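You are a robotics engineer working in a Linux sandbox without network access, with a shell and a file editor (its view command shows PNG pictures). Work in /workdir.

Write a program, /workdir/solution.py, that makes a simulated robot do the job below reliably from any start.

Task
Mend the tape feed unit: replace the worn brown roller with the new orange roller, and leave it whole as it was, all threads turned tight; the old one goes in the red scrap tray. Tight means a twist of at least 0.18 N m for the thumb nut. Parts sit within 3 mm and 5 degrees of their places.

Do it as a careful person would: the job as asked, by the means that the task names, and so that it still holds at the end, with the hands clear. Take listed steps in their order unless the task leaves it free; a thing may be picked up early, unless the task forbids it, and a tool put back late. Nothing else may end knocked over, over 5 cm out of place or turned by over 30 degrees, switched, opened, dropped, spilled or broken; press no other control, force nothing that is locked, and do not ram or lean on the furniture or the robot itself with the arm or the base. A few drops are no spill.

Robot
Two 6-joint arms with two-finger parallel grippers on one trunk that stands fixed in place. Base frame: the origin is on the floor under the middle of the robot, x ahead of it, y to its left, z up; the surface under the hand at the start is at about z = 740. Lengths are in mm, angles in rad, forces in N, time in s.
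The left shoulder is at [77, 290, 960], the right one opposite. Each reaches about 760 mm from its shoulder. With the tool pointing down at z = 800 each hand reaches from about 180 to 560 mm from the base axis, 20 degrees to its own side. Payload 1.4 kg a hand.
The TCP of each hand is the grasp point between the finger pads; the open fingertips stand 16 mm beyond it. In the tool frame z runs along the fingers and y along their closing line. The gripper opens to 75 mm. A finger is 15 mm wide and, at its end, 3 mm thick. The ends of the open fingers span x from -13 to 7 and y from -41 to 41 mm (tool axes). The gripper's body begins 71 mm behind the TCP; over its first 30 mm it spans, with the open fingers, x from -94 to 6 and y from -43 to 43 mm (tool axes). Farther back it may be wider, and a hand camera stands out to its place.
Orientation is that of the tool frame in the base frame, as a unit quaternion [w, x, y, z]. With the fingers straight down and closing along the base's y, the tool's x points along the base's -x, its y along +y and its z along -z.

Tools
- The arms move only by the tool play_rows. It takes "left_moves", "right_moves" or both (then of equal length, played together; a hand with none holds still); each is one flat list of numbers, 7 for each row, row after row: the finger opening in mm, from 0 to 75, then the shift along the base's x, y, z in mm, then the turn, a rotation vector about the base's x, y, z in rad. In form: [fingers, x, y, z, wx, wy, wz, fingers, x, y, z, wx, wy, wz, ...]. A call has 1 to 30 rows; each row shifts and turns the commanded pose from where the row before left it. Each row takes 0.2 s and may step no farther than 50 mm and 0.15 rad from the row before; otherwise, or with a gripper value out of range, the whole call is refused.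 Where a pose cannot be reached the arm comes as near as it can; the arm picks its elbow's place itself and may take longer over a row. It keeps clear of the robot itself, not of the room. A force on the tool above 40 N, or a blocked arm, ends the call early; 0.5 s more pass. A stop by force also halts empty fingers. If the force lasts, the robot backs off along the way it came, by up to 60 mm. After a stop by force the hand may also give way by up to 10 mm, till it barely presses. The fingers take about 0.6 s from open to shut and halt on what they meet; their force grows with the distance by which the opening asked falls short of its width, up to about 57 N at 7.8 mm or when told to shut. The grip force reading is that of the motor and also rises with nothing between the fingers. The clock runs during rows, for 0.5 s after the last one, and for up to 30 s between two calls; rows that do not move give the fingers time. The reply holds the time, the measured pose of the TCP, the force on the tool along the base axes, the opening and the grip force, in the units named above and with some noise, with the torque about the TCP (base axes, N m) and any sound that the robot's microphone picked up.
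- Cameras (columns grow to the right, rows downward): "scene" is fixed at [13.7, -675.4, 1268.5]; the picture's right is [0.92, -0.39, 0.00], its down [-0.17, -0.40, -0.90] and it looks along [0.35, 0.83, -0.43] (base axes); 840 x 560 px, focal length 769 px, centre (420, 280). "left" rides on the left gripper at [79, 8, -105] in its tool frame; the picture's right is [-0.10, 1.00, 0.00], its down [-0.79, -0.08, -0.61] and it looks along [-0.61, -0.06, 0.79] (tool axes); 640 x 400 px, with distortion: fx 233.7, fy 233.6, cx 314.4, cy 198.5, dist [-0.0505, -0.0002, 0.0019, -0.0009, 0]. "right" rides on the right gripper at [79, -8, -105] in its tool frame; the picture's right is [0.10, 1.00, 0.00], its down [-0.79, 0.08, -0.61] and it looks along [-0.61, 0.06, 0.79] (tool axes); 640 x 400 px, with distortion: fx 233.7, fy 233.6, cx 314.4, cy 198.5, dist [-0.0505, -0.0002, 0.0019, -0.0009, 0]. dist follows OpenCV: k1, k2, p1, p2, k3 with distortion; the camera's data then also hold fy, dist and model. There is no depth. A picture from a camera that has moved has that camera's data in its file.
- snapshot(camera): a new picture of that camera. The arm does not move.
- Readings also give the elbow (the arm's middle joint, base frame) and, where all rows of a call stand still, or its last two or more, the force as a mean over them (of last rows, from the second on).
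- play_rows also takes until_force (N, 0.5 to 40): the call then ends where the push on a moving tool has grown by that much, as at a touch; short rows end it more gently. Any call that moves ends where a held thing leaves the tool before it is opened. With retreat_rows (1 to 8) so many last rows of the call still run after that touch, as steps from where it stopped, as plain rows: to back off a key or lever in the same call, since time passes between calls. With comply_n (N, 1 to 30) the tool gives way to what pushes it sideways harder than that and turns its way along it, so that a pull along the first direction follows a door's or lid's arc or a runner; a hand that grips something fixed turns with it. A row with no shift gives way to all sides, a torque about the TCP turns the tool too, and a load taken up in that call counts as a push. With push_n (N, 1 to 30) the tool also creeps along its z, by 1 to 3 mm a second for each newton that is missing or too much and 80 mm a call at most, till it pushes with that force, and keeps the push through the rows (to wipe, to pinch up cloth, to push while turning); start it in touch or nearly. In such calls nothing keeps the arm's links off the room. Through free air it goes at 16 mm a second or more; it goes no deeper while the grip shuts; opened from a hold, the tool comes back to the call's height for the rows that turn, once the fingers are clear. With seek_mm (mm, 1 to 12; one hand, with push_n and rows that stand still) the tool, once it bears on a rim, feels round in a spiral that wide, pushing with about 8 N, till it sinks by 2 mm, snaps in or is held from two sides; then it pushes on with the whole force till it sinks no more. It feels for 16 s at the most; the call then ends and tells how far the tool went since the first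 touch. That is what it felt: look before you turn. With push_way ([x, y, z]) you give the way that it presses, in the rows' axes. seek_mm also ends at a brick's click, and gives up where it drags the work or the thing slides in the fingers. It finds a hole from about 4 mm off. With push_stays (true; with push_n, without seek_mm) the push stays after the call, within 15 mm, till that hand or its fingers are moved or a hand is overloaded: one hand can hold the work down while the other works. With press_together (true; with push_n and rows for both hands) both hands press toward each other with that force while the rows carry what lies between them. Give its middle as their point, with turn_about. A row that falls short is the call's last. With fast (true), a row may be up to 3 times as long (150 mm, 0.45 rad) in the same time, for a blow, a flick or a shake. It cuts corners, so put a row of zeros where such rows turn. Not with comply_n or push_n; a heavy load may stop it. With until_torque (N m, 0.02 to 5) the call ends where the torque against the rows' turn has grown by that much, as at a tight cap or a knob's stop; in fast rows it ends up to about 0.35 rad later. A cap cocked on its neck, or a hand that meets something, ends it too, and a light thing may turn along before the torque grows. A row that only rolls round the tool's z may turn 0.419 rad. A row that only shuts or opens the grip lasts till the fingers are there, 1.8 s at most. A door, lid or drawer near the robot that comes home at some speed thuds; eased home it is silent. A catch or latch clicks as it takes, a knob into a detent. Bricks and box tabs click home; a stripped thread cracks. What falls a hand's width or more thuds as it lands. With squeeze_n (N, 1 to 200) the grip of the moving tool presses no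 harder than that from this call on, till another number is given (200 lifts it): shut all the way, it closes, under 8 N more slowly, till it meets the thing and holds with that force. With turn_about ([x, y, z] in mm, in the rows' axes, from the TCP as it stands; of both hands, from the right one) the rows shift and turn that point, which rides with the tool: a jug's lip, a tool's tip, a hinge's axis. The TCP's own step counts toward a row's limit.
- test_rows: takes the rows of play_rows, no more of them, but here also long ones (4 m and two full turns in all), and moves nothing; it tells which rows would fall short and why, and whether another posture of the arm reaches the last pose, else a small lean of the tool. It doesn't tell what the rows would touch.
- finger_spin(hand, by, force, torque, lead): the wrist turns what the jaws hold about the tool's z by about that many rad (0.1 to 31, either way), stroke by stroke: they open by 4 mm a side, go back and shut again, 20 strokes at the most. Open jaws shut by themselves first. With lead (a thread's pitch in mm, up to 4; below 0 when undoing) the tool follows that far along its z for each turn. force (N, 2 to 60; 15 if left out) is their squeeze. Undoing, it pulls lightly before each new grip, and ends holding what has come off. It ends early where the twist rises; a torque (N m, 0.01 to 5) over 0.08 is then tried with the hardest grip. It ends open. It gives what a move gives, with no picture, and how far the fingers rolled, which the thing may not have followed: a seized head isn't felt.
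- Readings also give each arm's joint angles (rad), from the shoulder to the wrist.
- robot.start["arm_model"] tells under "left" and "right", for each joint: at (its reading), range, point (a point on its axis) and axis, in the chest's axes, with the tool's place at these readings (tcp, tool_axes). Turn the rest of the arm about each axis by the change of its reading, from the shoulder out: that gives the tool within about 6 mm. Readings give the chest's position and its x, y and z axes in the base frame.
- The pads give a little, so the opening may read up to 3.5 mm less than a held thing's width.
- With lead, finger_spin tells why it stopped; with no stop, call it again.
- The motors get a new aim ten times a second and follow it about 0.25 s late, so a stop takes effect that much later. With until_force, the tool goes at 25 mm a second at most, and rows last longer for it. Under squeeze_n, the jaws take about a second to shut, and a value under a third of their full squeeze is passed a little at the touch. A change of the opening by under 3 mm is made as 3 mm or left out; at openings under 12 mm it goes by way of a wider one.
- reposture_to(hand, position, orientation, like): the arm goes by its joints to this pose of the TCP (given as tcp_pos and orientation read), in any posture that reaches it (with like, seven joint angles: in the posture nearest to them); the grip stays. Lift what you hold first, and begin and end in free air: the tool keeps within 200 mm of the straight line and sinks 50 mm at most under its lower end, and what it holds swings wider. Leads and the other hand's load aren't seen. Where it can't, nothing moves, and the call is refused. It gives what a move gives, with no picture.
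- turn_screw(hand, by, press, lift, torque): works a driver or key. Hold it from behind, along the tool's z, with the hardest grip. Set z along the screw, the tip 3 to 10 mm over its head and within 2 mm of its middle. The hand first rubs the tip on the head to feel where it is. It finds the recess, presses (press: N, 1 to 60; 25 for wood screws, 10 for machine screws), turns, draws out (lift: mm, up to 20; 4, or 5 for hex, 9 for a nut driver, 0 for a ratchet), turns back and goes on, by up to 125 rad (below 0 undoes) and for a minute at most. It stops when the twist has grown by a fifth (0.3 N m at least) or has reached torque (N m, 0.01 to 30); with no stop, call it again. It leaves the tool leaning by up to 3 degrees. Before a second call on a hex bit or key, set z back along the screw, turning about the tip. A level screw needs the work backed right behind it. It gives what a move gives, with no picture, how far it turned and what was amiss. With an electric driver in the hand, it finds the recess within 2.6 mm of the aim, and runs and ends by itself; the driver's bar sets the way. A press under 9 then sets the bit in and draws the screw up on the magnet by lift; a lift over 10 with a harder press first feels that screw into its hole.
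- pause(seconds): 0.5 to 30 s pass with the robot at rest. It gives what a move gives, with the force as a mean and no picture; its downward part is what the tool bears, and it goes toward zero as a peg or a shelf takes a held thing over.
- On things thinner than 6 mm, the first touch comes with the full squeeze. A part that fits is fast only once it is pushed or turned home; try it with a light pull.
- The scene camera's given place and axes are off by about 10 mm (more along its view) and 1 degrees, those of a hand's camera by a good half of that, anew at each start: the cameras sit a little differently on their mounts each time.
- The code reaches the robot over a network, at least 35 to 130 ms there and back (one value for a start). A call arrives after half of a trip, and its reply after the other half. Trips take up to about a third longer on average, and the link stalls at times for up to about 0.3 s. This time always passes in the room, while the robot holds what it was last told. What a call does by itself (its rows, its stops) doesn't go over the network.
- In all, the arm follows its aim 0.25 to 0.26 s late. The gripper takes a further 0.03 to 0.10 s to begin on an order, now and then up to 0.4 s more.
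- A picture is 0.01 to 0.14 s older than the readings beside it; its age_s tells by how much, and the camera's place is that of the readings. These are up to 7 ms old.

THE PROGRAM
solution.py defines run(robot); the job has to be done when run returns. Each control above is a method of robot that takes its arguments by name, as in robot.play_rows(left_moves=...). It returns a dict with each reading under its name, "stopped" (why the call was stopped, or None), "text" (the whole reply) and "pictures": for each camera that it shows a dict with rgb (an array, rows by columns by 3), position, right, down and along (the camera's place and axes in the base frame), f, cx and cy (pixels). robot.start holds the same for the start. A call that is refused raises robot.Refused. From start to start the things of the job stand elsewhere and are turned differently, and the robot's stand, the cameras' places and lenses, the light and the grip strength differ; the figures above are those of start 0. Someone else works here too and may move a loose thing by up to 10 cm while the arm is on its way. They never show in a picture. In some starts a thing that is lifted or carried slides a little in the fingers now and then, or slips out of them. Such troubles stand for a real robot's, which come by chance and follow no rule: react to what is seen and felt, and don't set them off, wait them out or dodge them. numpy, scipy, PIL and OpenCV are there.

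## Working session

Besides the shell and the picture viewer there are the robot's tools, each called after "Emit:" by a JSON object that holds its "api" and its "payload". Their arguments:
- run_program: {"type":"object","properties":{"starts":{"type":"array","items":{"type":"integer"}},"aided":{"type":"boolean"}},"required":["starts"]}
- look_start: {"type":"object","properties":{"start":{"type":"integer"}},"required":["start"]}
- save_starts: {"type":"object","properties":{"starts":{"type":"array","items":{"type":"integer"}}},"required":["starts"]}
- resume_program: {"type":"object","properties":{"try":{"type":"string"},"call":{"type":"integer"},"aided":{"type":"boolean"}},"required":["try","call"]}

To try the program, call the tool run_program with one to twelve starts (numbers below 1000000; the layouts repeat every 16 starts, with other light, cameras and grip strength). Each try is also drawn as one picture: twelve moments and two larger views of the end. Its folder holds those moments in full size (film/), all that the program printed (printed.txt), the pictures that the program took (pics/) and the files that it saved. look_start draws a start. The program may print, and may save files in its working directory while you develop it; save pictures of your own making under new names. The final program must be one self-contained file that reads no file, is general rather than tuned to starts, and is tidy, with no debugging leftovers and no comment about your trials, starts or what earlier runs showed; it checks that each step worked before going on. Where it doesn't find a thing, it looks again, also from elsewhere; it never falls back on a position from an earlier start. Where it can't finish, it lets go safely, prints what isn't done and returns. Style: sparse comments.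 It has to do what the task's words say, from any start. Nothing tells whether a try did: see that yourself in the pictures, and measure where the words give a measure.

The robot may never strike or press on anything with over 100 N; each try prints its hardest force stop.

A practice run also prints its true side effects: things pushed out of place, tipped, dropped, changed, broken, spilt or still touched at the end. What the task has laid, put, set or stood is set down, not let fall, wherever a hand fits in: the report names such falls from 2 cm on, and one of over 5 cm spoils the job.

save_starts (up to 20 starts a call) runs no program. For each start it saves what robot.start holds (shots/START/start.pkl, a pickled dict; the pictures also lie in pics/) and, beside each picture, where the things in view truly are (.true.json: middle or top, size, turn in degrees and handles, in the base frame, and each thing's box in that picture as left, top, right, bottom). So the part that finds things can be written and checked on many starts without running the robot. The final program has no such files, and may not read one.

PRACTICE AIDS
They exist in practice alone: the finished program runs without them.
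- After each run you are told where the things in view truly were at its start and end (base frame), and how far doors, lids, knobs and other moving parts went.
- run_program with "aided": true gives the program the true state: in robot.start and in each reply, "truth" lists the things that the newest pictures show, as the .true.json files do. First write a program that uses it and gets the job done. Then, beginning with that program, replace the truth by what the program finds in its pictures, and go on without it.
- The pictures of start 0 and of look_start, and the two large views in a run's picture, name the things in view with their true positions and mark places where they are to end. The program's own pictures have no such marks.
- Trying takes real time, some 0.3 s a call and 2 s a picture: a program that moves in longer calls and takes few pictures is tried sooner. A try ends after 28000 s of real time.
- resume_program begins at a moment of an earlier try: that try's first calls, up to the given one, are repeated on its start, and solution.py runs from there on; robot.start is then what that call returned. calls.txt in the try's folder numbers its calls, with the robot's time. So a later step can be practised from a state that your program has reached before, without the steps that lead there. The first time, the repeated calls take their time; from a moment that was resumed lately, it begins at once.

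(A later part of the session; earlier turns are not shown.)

View /workdir/runs/081_start378/film.png

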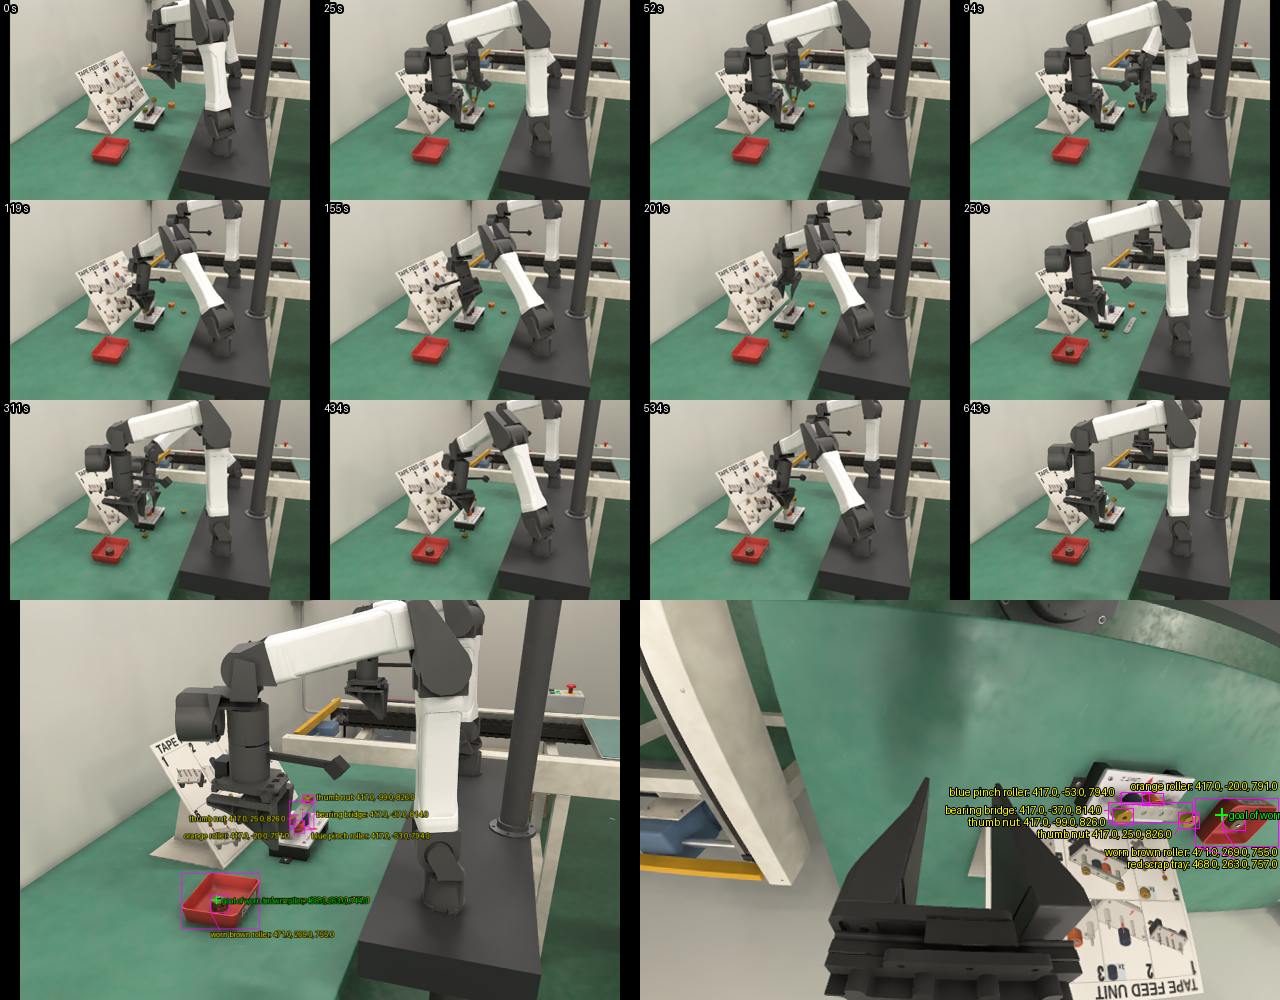

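Emit:
{"api": "run_program", "payload": {"starts": [384,385,386,387,388,389,390,391,392,393,394,395]}}

```text
start 384: the program ran to its end; ended at 579 s after 341 calls; force stops 1, the hardest at 40 N; side effects: none; picture: runs/082_start384/film.png
truly, at the start (base frame, mm): blue pinch roller middle [367.0, -53.0, 794.0], turned -90.0 degrees; orange roller middle [273.0, 4.0, 751.0], turned 21.0 degrees; bearing bridge middle [367.0, -37.0, 814.0], turned -90.0 degrees; thumb nut middle [367.0, 25.0, 826.0], turned -90.0 degrees; thumb nut middle [367.0, -99.0, 826.0], turned -90.0 degrees; worn brown roller middle [367.0, -20.0, 791.0], turned -90.0 degrees; red scrap tray inside top [417.0, 263.0, 744.0], turned -87.0 degrees; leaflet middle [566.0, -110.0, 873.0], turned -94.0 degrees; red scrap tray middle [417.0, 263.0, 757.0], turned -87.0 degrees
truly, at the end (base frame, mm): blue pinch roller middle [367.0, -53.0, 794.0], turned -90.0 degrees; orange roller middle [367.0, -20.0, 791.0], turned 26.0 degrees; bearing bridge middle [367.0, -37.0, 814.0], turned -90.0 degrees; thumb nut middle [367.0, 25.0, 826.0], turned -90.0 degrees; thumb nut middle [367.0, -99.0, 826.0], turned 82.0 degrees; worn brown roller middle [418.0, 264.0, 755.0], turned -90.0 degrees; red scrap tray inside top [417.0, 263.0, 744.0], turned -87.0 degrees; red scrap tray middle [417.0, 263.0, 757.0], turned -87.0 degrees; leaflet middle [566.0, -110.0, 873.0], turned -94.0 degrees
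Done: find the unit, the new roller and the tray.
Done: take the first thumb nut off.
Done: take the second thumb nut off.
Done: take the bridge off.
Done: tell which roller is the worn one.
Done: put the worn roller in the scrap tray.
Trying again: the fingers missed the orange roller.
Done: put the orange roller on.
Done: put the bridge back.
Done: screw the first thumb nut tight.
Done: screw the second thumb nut tight.

start 385: the program ran to its end; ended at 574 s after 346 calls; force stops 0; side effects: none; picture: runs/082_start385/film.png
truly, at the start (base frame, mm): blue pinch roller middle [467.0, -3.0, 794.0], turned -90.0 degrees; orange roller middle [363.0, -53.0, 751.0], turned -35.0 degrees; bearing bridge middle [467.0, 13.0, 814.0], turned -90.0 degrees; thumb nut middle [467.0, 75.0, 826.0], turned -90.0 degrees; thumb nut middle [467.0, -49.0, 826.0], turned -90.0 degrees; worn brown roller middle [467.0, 30.0, 791.0], turned -90.0 degrees; red scrap tray inside top [517.0, 313.0, 744.0], turned -87.0 degrees; red scrap tray middle [517.0, 313.0, 757.0], turned -87.0 degrees
truly, at the end (base frame, mm): blue pinch roller middle [467.0, -3.0, 794.0], turned -90.0 degrees; orange roller middle [467.0, 30.0, 791.0], turned -124.0 degrees; bearing bridge middle [467.0, 13.0, 814.0], turned -90.0 degrees; thumb nut middle [467.0, 75.0, 826.0], turned -34.0 degrees; thumb nut middle [467.0, -49.0, 826.0], turned -33.0 degrees; worn brown roller middle [516.0, 317.0, 755.0], turned -75.0 degrees; red scrap tray inside top [517.0, 313.0, 744.0], turned -87.0 degrees; red scrap tray middle [517.0, 313.0, 757.0], turned -87.0 degrees
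Done: find the unit, the new roller and the tray.
Done: take the first thumb nut off.
Done: take the second thumb nut off.
Done: take the bridge off.
Done: tell which roller is the worn one.
Done: put the worn roller in the scrap tray.
Done: put the orange roller on.
Done: put the bridge back.
Done: screw the first thumb nut tight.
Done: screw the second thumb nut tight.

start 386: the program ran to its end; ended at 582 s after 349 calls; force stops 0; side effects: none; picture: runs/082_start386/film.png
truly, at the start (base frame, mm): blue pinch roller middle [367.0, 47.0, 794.0], turned -90.0 degrees; orange roller middle [226.0, 15.0, 751.0], turned 153.0 degrees; bearing bridge middle [367.0, 63.0, 814.0], turned -90.0 degrees; thumb nut middle [367.0, 125.0, 826.0], turned -90.0 degrees; thumb nut middle [367.0, 1.0, 826.0], turned -90.0 degrees; worn brown roller middle [367.0, 80.0, 791.0], turned -90.0 degrees; red scrap tray inside top [417.0, 363.0, 744.0], turned -87.0 degrees; red scrap tray middle [417.0, 363.0, 757.0], turned -87.0 degrees; leaflet middle [660.0, -12.0, 873.0], turned -86.0 degrees
truly, at the end (base frame, mm): blue pinch roller middle [367.0, 47.0, 794.0], turned -90.0 degrees; orange roller middle [367.0, 80.0, 791.0], turned -146.0 degrees; bearing bridge middle [367.0, 63.0, 814.0], turned -90.0 degrees; thumb nut middle [367.0, 125.0, 826.0], turned 151.0 degrees; thumb nut middle [367.0, 1.0, 826.0], turned -3.0 degrees; worn brown roller middle [419.0, 365.0, 755.0], turned -76.0 degrees; red scrap tray inside top [417.0, 363.0, 744.0], turned -87.0 degrees; red scrap tray middle [417.0, 363.0, 757.0], turned -87.0 degrees
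Done: find the unit, the new roller and the tray.
Done: take the first thumb nut off.
Done: take the second thumb nut off.
Done: take the bridge off.
Done: tell which roller is the worn one.
Done: put the worn roller in the scrap tray.
Done: put the orange roller on.
Done: put the bridge back.
Done: screw the first thumb nut tight.
Done: screw the second thumb nut tight.

start 387: the program ran to its end; ended at 563 s after 354 calls; force stops 0; side effects: none; picture: runs/082_start387/film.png
truly, at the start (base frame, mm): blue pinch roller middle [367.0, -103.0, 794.0], turned -90.0 degrees; orange roller middle [237.0, -138.0, 751.0], turned 128.0 degrees; bearing bridge middle [367.0, -87.0, 814.0], turned -90.0 degrees; thumb nut middle [367.0, -25.0, 826.0], turned -90.0 degrees; thumb nut middle [367.0, -149.0, 826.0], turned -90.0 degrees; worn brown roller middle [367.0, -70.0, 791.0], turned -90.0 degrees; red scrap tray inside top [417.0, 213.0, 744.0], turned -87.0 degrees; red scrap tray middle [417.0, 213.0, 757.0], turned -87.0 degrees; leaflet middle [648.0, -213.0, 873.0], turned -97.0 degrees
truly, at the end (base frame, mm): blue pinch roller middle [367.0, -103.0, 794.0], turned -90.0 degrees; orange roller middle [367.0, -70.0, 791.0], turned 125.0 degrees; bearing bridge middle [367.0, -87.0, 814.0], turned -90.0 degrees; thumb nut middle [367.0, -25.0, 826.0], turned 123.0 degrees; thumb nut middle [367.0, -149.0, 826.0], turned -75.0 degrees; worn brown roller middle [421.0, 207.0, 755.0], turned -91.0 degrees; red scrap tray inside top [419.0, 213.0, 744.0], turned -87.0 degrees; red scrap tray middle [419.0, 213.0, 757.0], turned -87.0 degrees; leaflet middle [648.0, -213.0, 873.0], turned -97.0 degrees
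Done: find the unit, the new roller and the tray.
Done: take the first thumb nut off.
Done: take the second thumb nut off.
Done: take the bridge off.
Done: tell which roller is the worn one.
Done: put the worn roller in the scrap tray.
Done: put the orange roller on.
Done: put the bridge back.
Done: screw the first thumb nut tight.
Done: screw the second thumb nut tight.

start 388: the program ran to its end; ended at 574 s after 331 calls; force stops 0; side effects: none; picture: runs/082_start388/film.png
truly, at the start (base frame, mm): blue pinch roller middle [367.0, -3.0, 794.0], turned -90.0 degrees; orange roller middle [284.0, -74.0, 751.0], turned -79.0 degrees; bearing bridge middle [367.0, 13.0, 814.0], turned -90.0 degrees; thumb nut middle [367.0, 75.0, 826.0], turned -90.0 degrees; thumb nut middle [367.0, -49.0, 826.0], turned -90.0 degrees; worn brown roller middle [367.0, 30.0, 791.0], turned -90.0 degrees; red scrap tray inside top [417.0, 313.0, 744.0], turned -87.0 degrees; red scrap tray middle [417.0, 313.0, 757.0], turned -87.0 degrees; leaflet middle [659.0, 129.0, 873.0], turned -88.0 degrees
truly, at the end (base frame, mm): blue pinch roller middle [367.0, -3.0, 794.0], turned -90.0 degrees; orange roller middle [367.0, 30.0, 791.0], turned -19.0 degrees; bearing bridge middle [367.0, 13.0, 814.0], turned -90.0 degrees; thumb nut middle [367.0, 75.0, 826.0], turned 88.0 degrees; thumb nut middle [367.0, -49.0, 826.0], turned -83.0 degrees; worn brown roller middle [421.0, 314.0, 755.0], turned -90.0 degrees; red scrap tray inside top [418.0, 313.0, 744.0], turned -87.0 degrees; red scrap tray middle [418.0, 313.0, 757.0], turned -87.0 degrees
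Done: find the unit, the new roller and the tray.
Done: take the first thumb nut off.
Done: take the second thumb nut off.
Done: take the bridge off.
Done: tell which roller is the worn one.
Done: put the worn roller in the scrap tray.
Done: put the orange roller on.
Done: put the bridge back.
Done: screw the first thumb nut tight.
Done: screw the second thumb nut tight.

start 389: the program ran to its end; ended at 560 s after 328 calls; force stops 0; side effects: none; picture: runs/082_start389/film.png
truly, at the start (base frame, mm): blue pinch roller middle [367.0, -103.0, 794.0], turned -90.0 degrees; orange roller middle [273.0, -149.0, 751.0], turned 33.0 degrees; bearing bridge middle [367.0, -87.0, 814.0], turned -90.0 degrees; thumb nut middle [367.0, -25.0, 826.0], turned -90.0 degrees; thumb nut middle [367.0, -149.0, 826.0], turned -90.0 degrees; worn brown roller middle [367.0, -70.0, 791.0], turned -90.0 degrees; red scrap tray inside top [417.0, 213.0, 744.0], turned -87.0 degrees; red scrap tray middle [417.0, 213.0, 757.0], turned -87.0 degrees; leaflet middle [684.0, -154.0, 873.0], turned -78.0 degrees
truly, at the end (base frame, mm): blue pinch roller middle [367.0, -103.0, 794.0], turned -90.0 degrees; orange roller middle [367.0, -70.0, 791.0], turned 34.0 degrees; bearing bridge middle [367.0, -87.0, 814.0], turned -90.0 degrees; thumb nut middle [367.0, -25.0, 826.0], turned 7.0 degrees; thumb nut middle [367.0, -149.0, 826.0], turned 85.0 degrees; worn brown roller middle [415.0, 215.0, 755.0], turned -90.0 degrees; red scrap tray inside top [415.0, 213.0, 744.0], turned -87.0 degrees; red scrap tray middle [415.0, 213.0, 757.0], turned -87.0 degrees
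Done: find the unit, the new roller and the tray.
Done: take the first thumb nut off.
Done: take the second thumb nut off.
Done: take the bridge off.
Done: tell which roller is the worn one.
Done: put the worn roller in the scrap tray.
Done: put the orange roller on.
Done: put the bridge back.
Done: screw the first thumb nut tight.
Done: screw the second thumb nut tight.

start 390: the program ran to its end; ended at 588 s after 367 calls; force stops 0; side effects: none; picture: runs/082_start390/film.png
truly, at the start (base frame, mm): blue pinch roller middle [417.0, -53.0, 794.0], turned -90.0 degrees; orange roller middle [352.0, -196.0, 751.0], turned -86.0 degrees; bearing bridge middle [417.0, -37.0, 814.0], turned -90.0 degrees; thumb nut middle [417.0, 25.0, 826.0], turned -90.0 degrees; thumb nut middle [417.0, -99.0, 826.0], turned -90.0 degrees; worn brown roller middle [417.0, -20.0, 791.0], turned -90.0 degrees; red scrap tray inside top [467.0, 263.0, 744.0], turned -87.0 degrees; red scrap tray middle [467.0, 263.0, 757.0], turned -87.0 degrees
truly, at the end (base frame, mm): blue pinch roller middle [417.0, -53.0, 794.0], turned -90.0 degrees; orange roller middle [417.0, -20.0, 791.0], turned 4.0 degrees; bearing bridge middle [417.0, -37.0, 814.0], turned -90.0 degrees; thumb nut middle [417.0, 25.0, 826.0], turned -82.0 degrees; thumb nut middle [417.0, -99.0, 826.0], turned -67.0 degrees; worn brown roller middle [471.0, 262.0, 755.0], turned -96.0 degrees; red scrap tray inside top [467.0, 263.0, 744.0], turned -87.0 degrees; red scrap tray middle [467.0, 263.0, 757.0], turned -87.0 degrees
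Done: find the unit, the new roller and the tray.
Done: take the first thumb nut off.
Trying again: the thumb nut slipped out of the fingers.
Done: take the second thumb nut off.
Done: take the bridge off.
Done: tell which roller is the worn one.
Done: put the worn roller in the scrap tray.
Done: put the orange roller on.
Trying again: the bridge slipped out of the fingers.
Done: put the bridge back.
Done: screw the first thumb nut tight.
Done: screw the second thumb nut tight.

start 391: the program ran to its end; ended at 555 s after 333 calls; force stops 0; side effects: none; picture: runs/082_start391/film.png
truly, at the start (base frame, mm): blue pinch roller middle [417.0, -3.0, 794.0], turned -90.0 degrees; orange roller middle [370.0, -294.0, 751.0], turned 101.0 degrees; bearing bridge middle [417.0, 13.0, 814.0], turned -90.0 degrees; thumb nut middle [417.0, 75.0, 826.0], turned -90.0 degrees; thumb nut middle [417.0, -49.0, 826.0], turned -90.0 degrees; worn brown roller middle [417.0, 30.0, 791.0], turned -90.0 degrees; red scrap tray inside top [467.0, 313.0, 744.0], turned -87.0 degrees; red scrap tray middle [467.0, 313.0, 757.0], turned -87.0 degrees; leaflet middle [687.0, -106.0, 873.0], turned -69.0 degrees
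truly, at the end (base frame, mm): blue pinch roller middle [417.0, -3.0, 794.0], turned -90.0 degrees; orange roller middle [417.0, 30.0, 791.0], turned 121.0 degrees; bearing bridge middle [417.0, 13.0, 814.0], turned -90.0 degrees; thumb nut middle [417.0, 75.0, 826.0], turned -84.0 degrees; thumb nut middle [417.0, -49.0, 826.0], turned -27.0 degrees; worn brown roller middle [478.0, 313.0, 755.0], turned -91.0 degrees; red scrap tray inside top [471.0, 313.0, 744.0], turned -87.0 degrees; red scrap tray middle [471.0, 313.0, 757.0], turned -87.0 degrees
Done: find the unit, the new roller and the tray.
Done: take the first thumb nut off.
Done: take the second thumb nut off.
Done: take the bridge off.
Done: tell which roller is the worn one.
Done: put the worn roller in the scrap tray.
Done: put the orange roller on.
Done: put the bridge back.
Done: screw the first thumb nut tight.
Done: screw the second thumb nut tight.

start 392: the program ran to its end; ended at 569 s after 329 calls; force stops 0; side effects: none; picture: runs/082_start392/film.png
truly, at the start (base frame, mm): blue pinch roller middle [417.0, -103.0, 794.0], turned -90.0 degrees; orange roller middle [366.0, -224.0, 751.0], turned 106.0 degrees; bearing bridge middle [417.0, -87.0, 814.0], turned -90.0 degrees; thumb nut middle [417.0, -25.0, 826.0], turned -90.0 degrees; thumb nut middle [417.0, -149.0, 826.0], turned -90.0 degrees; worn brown roller middle [417.0, -70.0, 791.0], turned -90.0 degrees; red scrap tray inside top [467.0, 213.0, 744.0], turned -87.0 degrees; red scrap tray middle [467.0, 213.0, 757.0], turned -87.0 degrees; leaflet middle [657.0, -206.0, 873.0], turned -82.0 degrees
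truly, at the end (base frame, mm): blue pinch roller middle [417.0, -103.0, 794.0], turned -90.0 degrees; orange roller middle [417.0, -70.0, 791.0], turned -89.0 degrees; bearing bridge middle [417.0, -87.0, 814.0], turned -90.0 degrees; thumb nut middle [417.0, -25.0, 826.0], turned -28.0 degrees; thumb nut middle [417.0, -149.0, 826.0], turned -2.0 degrees; worn brown roller middle [467.0, 215.0, 755.0], turned -90.0 degrees; red scrap tray inside top [467.0, 213.0, 744.0], turned -87.0 degrees; red scrap tray middle [467.0, 213.0, 757.0], turned -87.0 degrees; leaflet middle [657.0, -206.0, 873.0], turned -82.0 degrees
Done: find the unit, the new roller and the tray.
Done: take the first thumb nut off.
Done: take the second thumb nut off.
Done: take the bridge off.
Done: tell which roller is the worn one.
Done: put the worn roller in the scrap tray.
Done: put the orange roller on.
Done: put the bridge back.
Done: screw the first thumb nut tight.
Done: screw the second thumb nut tight.

start 393: the program ran to its end; ended at 574 s after 350 calls; force stops 0; side effects: none; picture: runs/082_start393/film.png
truly, at the start (base frame, mm): blue pinch roller middle [367.0, -53.0, 794.0], turned -90.0 degrees; orange roller middle [274.0, -220.0, 751.0], turned 95.0 degrees; bearing bridge middle [367.0, -37.0, 814.0], turned -90.0 degrees; thumb nut middle [367.0, 25.0, 826.0], turned -90.0 degrees; thumb nut middle [367.0, -99.0, 826.0], turned -90.0 degrees; worn brown roller middle [367.0, -20.0, 791.0], turned -90.0 degrees; red scrap tray inside top [417.0, 263.0, 744.0], turned -87.0 degrees; red scrap tray middle [417.0, 263.0, 757.0], turned -87.0 degrees; leaflet middle [642.0, -138.0, 873.0], turned -83.0 degrees
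truly, at the end (base frame, mm): blue pinch roller middle [367.0, -53.0, 794.0], turned -90.0 degrees; orange roller middle [367.0, -20.0, 791.0], turned 125.0 degrees; bearing bridge middle [367.0, -37.0, 814.0], turned -90.0 degrees; thumb nut middle [367.0, 25.0, 826.0], turned 80.0 degrees; thumb nut middle [367.0, -99.0, 826.0], turned 4.0 degrees; worn brown roller middle [417.0, 264.0, 755.0], turned -90.0 degrees; red scrap tray inside top [417.0, 263.0, 744.0], turned -87.0 degrees; red scrap tray middle [417.0, 263.0, 757.0], turned -87.0 degrees; leaflet middle [642.0, -138.0, 873.0], turned -83.0 degrees
Done: find the unit, the new roller and the tray.
Done: take the first thumb nut off.
Done: take the second thumb nut off.
Done: take the bridge off.
Done: tell which roller is the worn one.
Done: put the worn roller in the scrap tray.
Trying again: the fingers missed the orange roller.
Done: put the orange roller on.
Done: put the bridge back.
Done: screw the first thumb nut tight.
Done: screw the second thumb nut tight.

start 394: the program ran to its end; ended at 563 s after 328 calls; force stops 0; side effects: none; picture: runs/082_start394/film.png
truly, at the start (base frame, mm): blue pinch roller middle [417.0, -53.0, 794.0], turned -90.0 degrees; orange roller middle [362.0, -219.0, 751.0], turned -71.0 degrees; bearing bridge middle [417.0, -37.0, 814.0], turned -90.0 degrees; thumb nut middle [417.0, 25.0, 826.0], turned -90.0 degrees; thumb nut middle [417.0, -99.0, 826.0], turned -90.0 degrees; worn brown roller middle [417.0, -20.0, 791.0], turned -90.0 degrees; red scrap tray inside top [467.0, 263.0, 744.0], turned -87.0 degrees; red scrap tray middle [467.0, 263.0, 757.0], turned -87.0 degrees; leaflet middle [616.0, -80.0, 873.0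], turned -93.0 degrees
truly, at the end (base frame, mm): blue pinch roller middle [417.0, -53.0, 794.0], turned -90.0 degrees; orange roller middle [417.0, -20.0, 791.0], turned 18.0 degrees; bearing bridge middle [417.0, -37.0, 814.0], turned -90.0 degrees; thumb nut middle [417.0, 25.0, 826.0], turned -84.0 degrees; thumb nut middle [417.0, -99.0, 826.0], turned -50.0 degrees; worn brown roller middle [468.0, 268.0, 755.0], turned -90.0 degrees; red scrap tray inside top [467.0, 263.0, 744.0], turned -87.0 degrees; red scrap tray middle [467.0, 263.0, 757.0], turned -87.0 degrees
Done: find the unit, the new roller and the tray.
Done: take the first thumb nut off.
Done: take the second thumb nut off.
Done: take the bridge off.
Done: tell which roller is the worn one.
Done: put the worn roller in the scrap tray.
Done: put the orange roller on.
Done: put the bridge back.
Done: screw the first thumb nut tight.
Done: screw the second thumb nut tight.

start 395: the program ran to its end; ended at 525 s after 332 calls; force stops 0; side effects: none; picture: runs/082_start395/film.png
truly, at the start (base frame, mm): blue pinch roller middle [367.0, -53.0, 794.0], turned -90.0 degrees; orange roller middle [290.0, -173.0, 751.0], turned 109.0 degrees; bearing bridge middle [367.0, -37.0, 814.0], turned -90.0 degrees; thumb nut middle [367.0, 25.0, 826.0], turned -90.0 degrees; thumb nut middle [367.0, -99.0, 826.0], turned -90.0 degrees; worn brown roller middle [367.0, -20.0, 791.0], turned -90.0 degrees; red scrap tray inside top [417.0, 263.0, 744.0], turned -87.0 degrees; leaflet middle [542.0, -140.0, 873.0], turned -96.0 degrees; red scrap tray middle [417.0, 263.0, 757.0], turned -87.0 degrees
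truly, at the end (base frame, mm): blue pinch roller middle [367.0, -53.0, 794.0], turned -90.0 degrees; orange roller middle [367.0, -20.0, 791.0], turned 137.0 degrees; bearing bridge middle [367.0, -37.0, 814.0], turned -90.0 degrees; thumb nut middle [367.0, 25.0, 826.0], turned -92.0 degrees; thumb nut middle [367.0, -99.0, 826.0], turned -1.0 degrees; worn brown roller middle [416.0, 261.0, 755.0], turned -90.0 degrees; red scrap tray inside top [417.0, 263.0, 744.0], turned -87.0 degrees; red scrap tray middle [417.0, 263.0, 757.0], turned -87.0 degrees; leaflet middle [542.0, -140.0, 873.0], turned -96.0 degrees
Done: find the unit, the new roller and the tray.
Done: take the first thumb nut off.
Done: take the second thumb nut off.
Done: take the bridge off.
Done: tell which roller is the worn one.
Done: put the worn roller in the scrap tray.
Done: put the orange roller on.
Done: put the bridge back.
Done: screw the first thumb nut tight.
Done: screw the second thumb nut tight.
```

```bash
cd /workdir && cmp solution.py dev/main_079.py && echo same && python3 -m py_compile solution.py && wc -l solution.py && grep -nE "open\(|truth|pickle|imwrite|\.save\(|np\.load" solution.py | head
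```

```text
same
1654 solution.py
```

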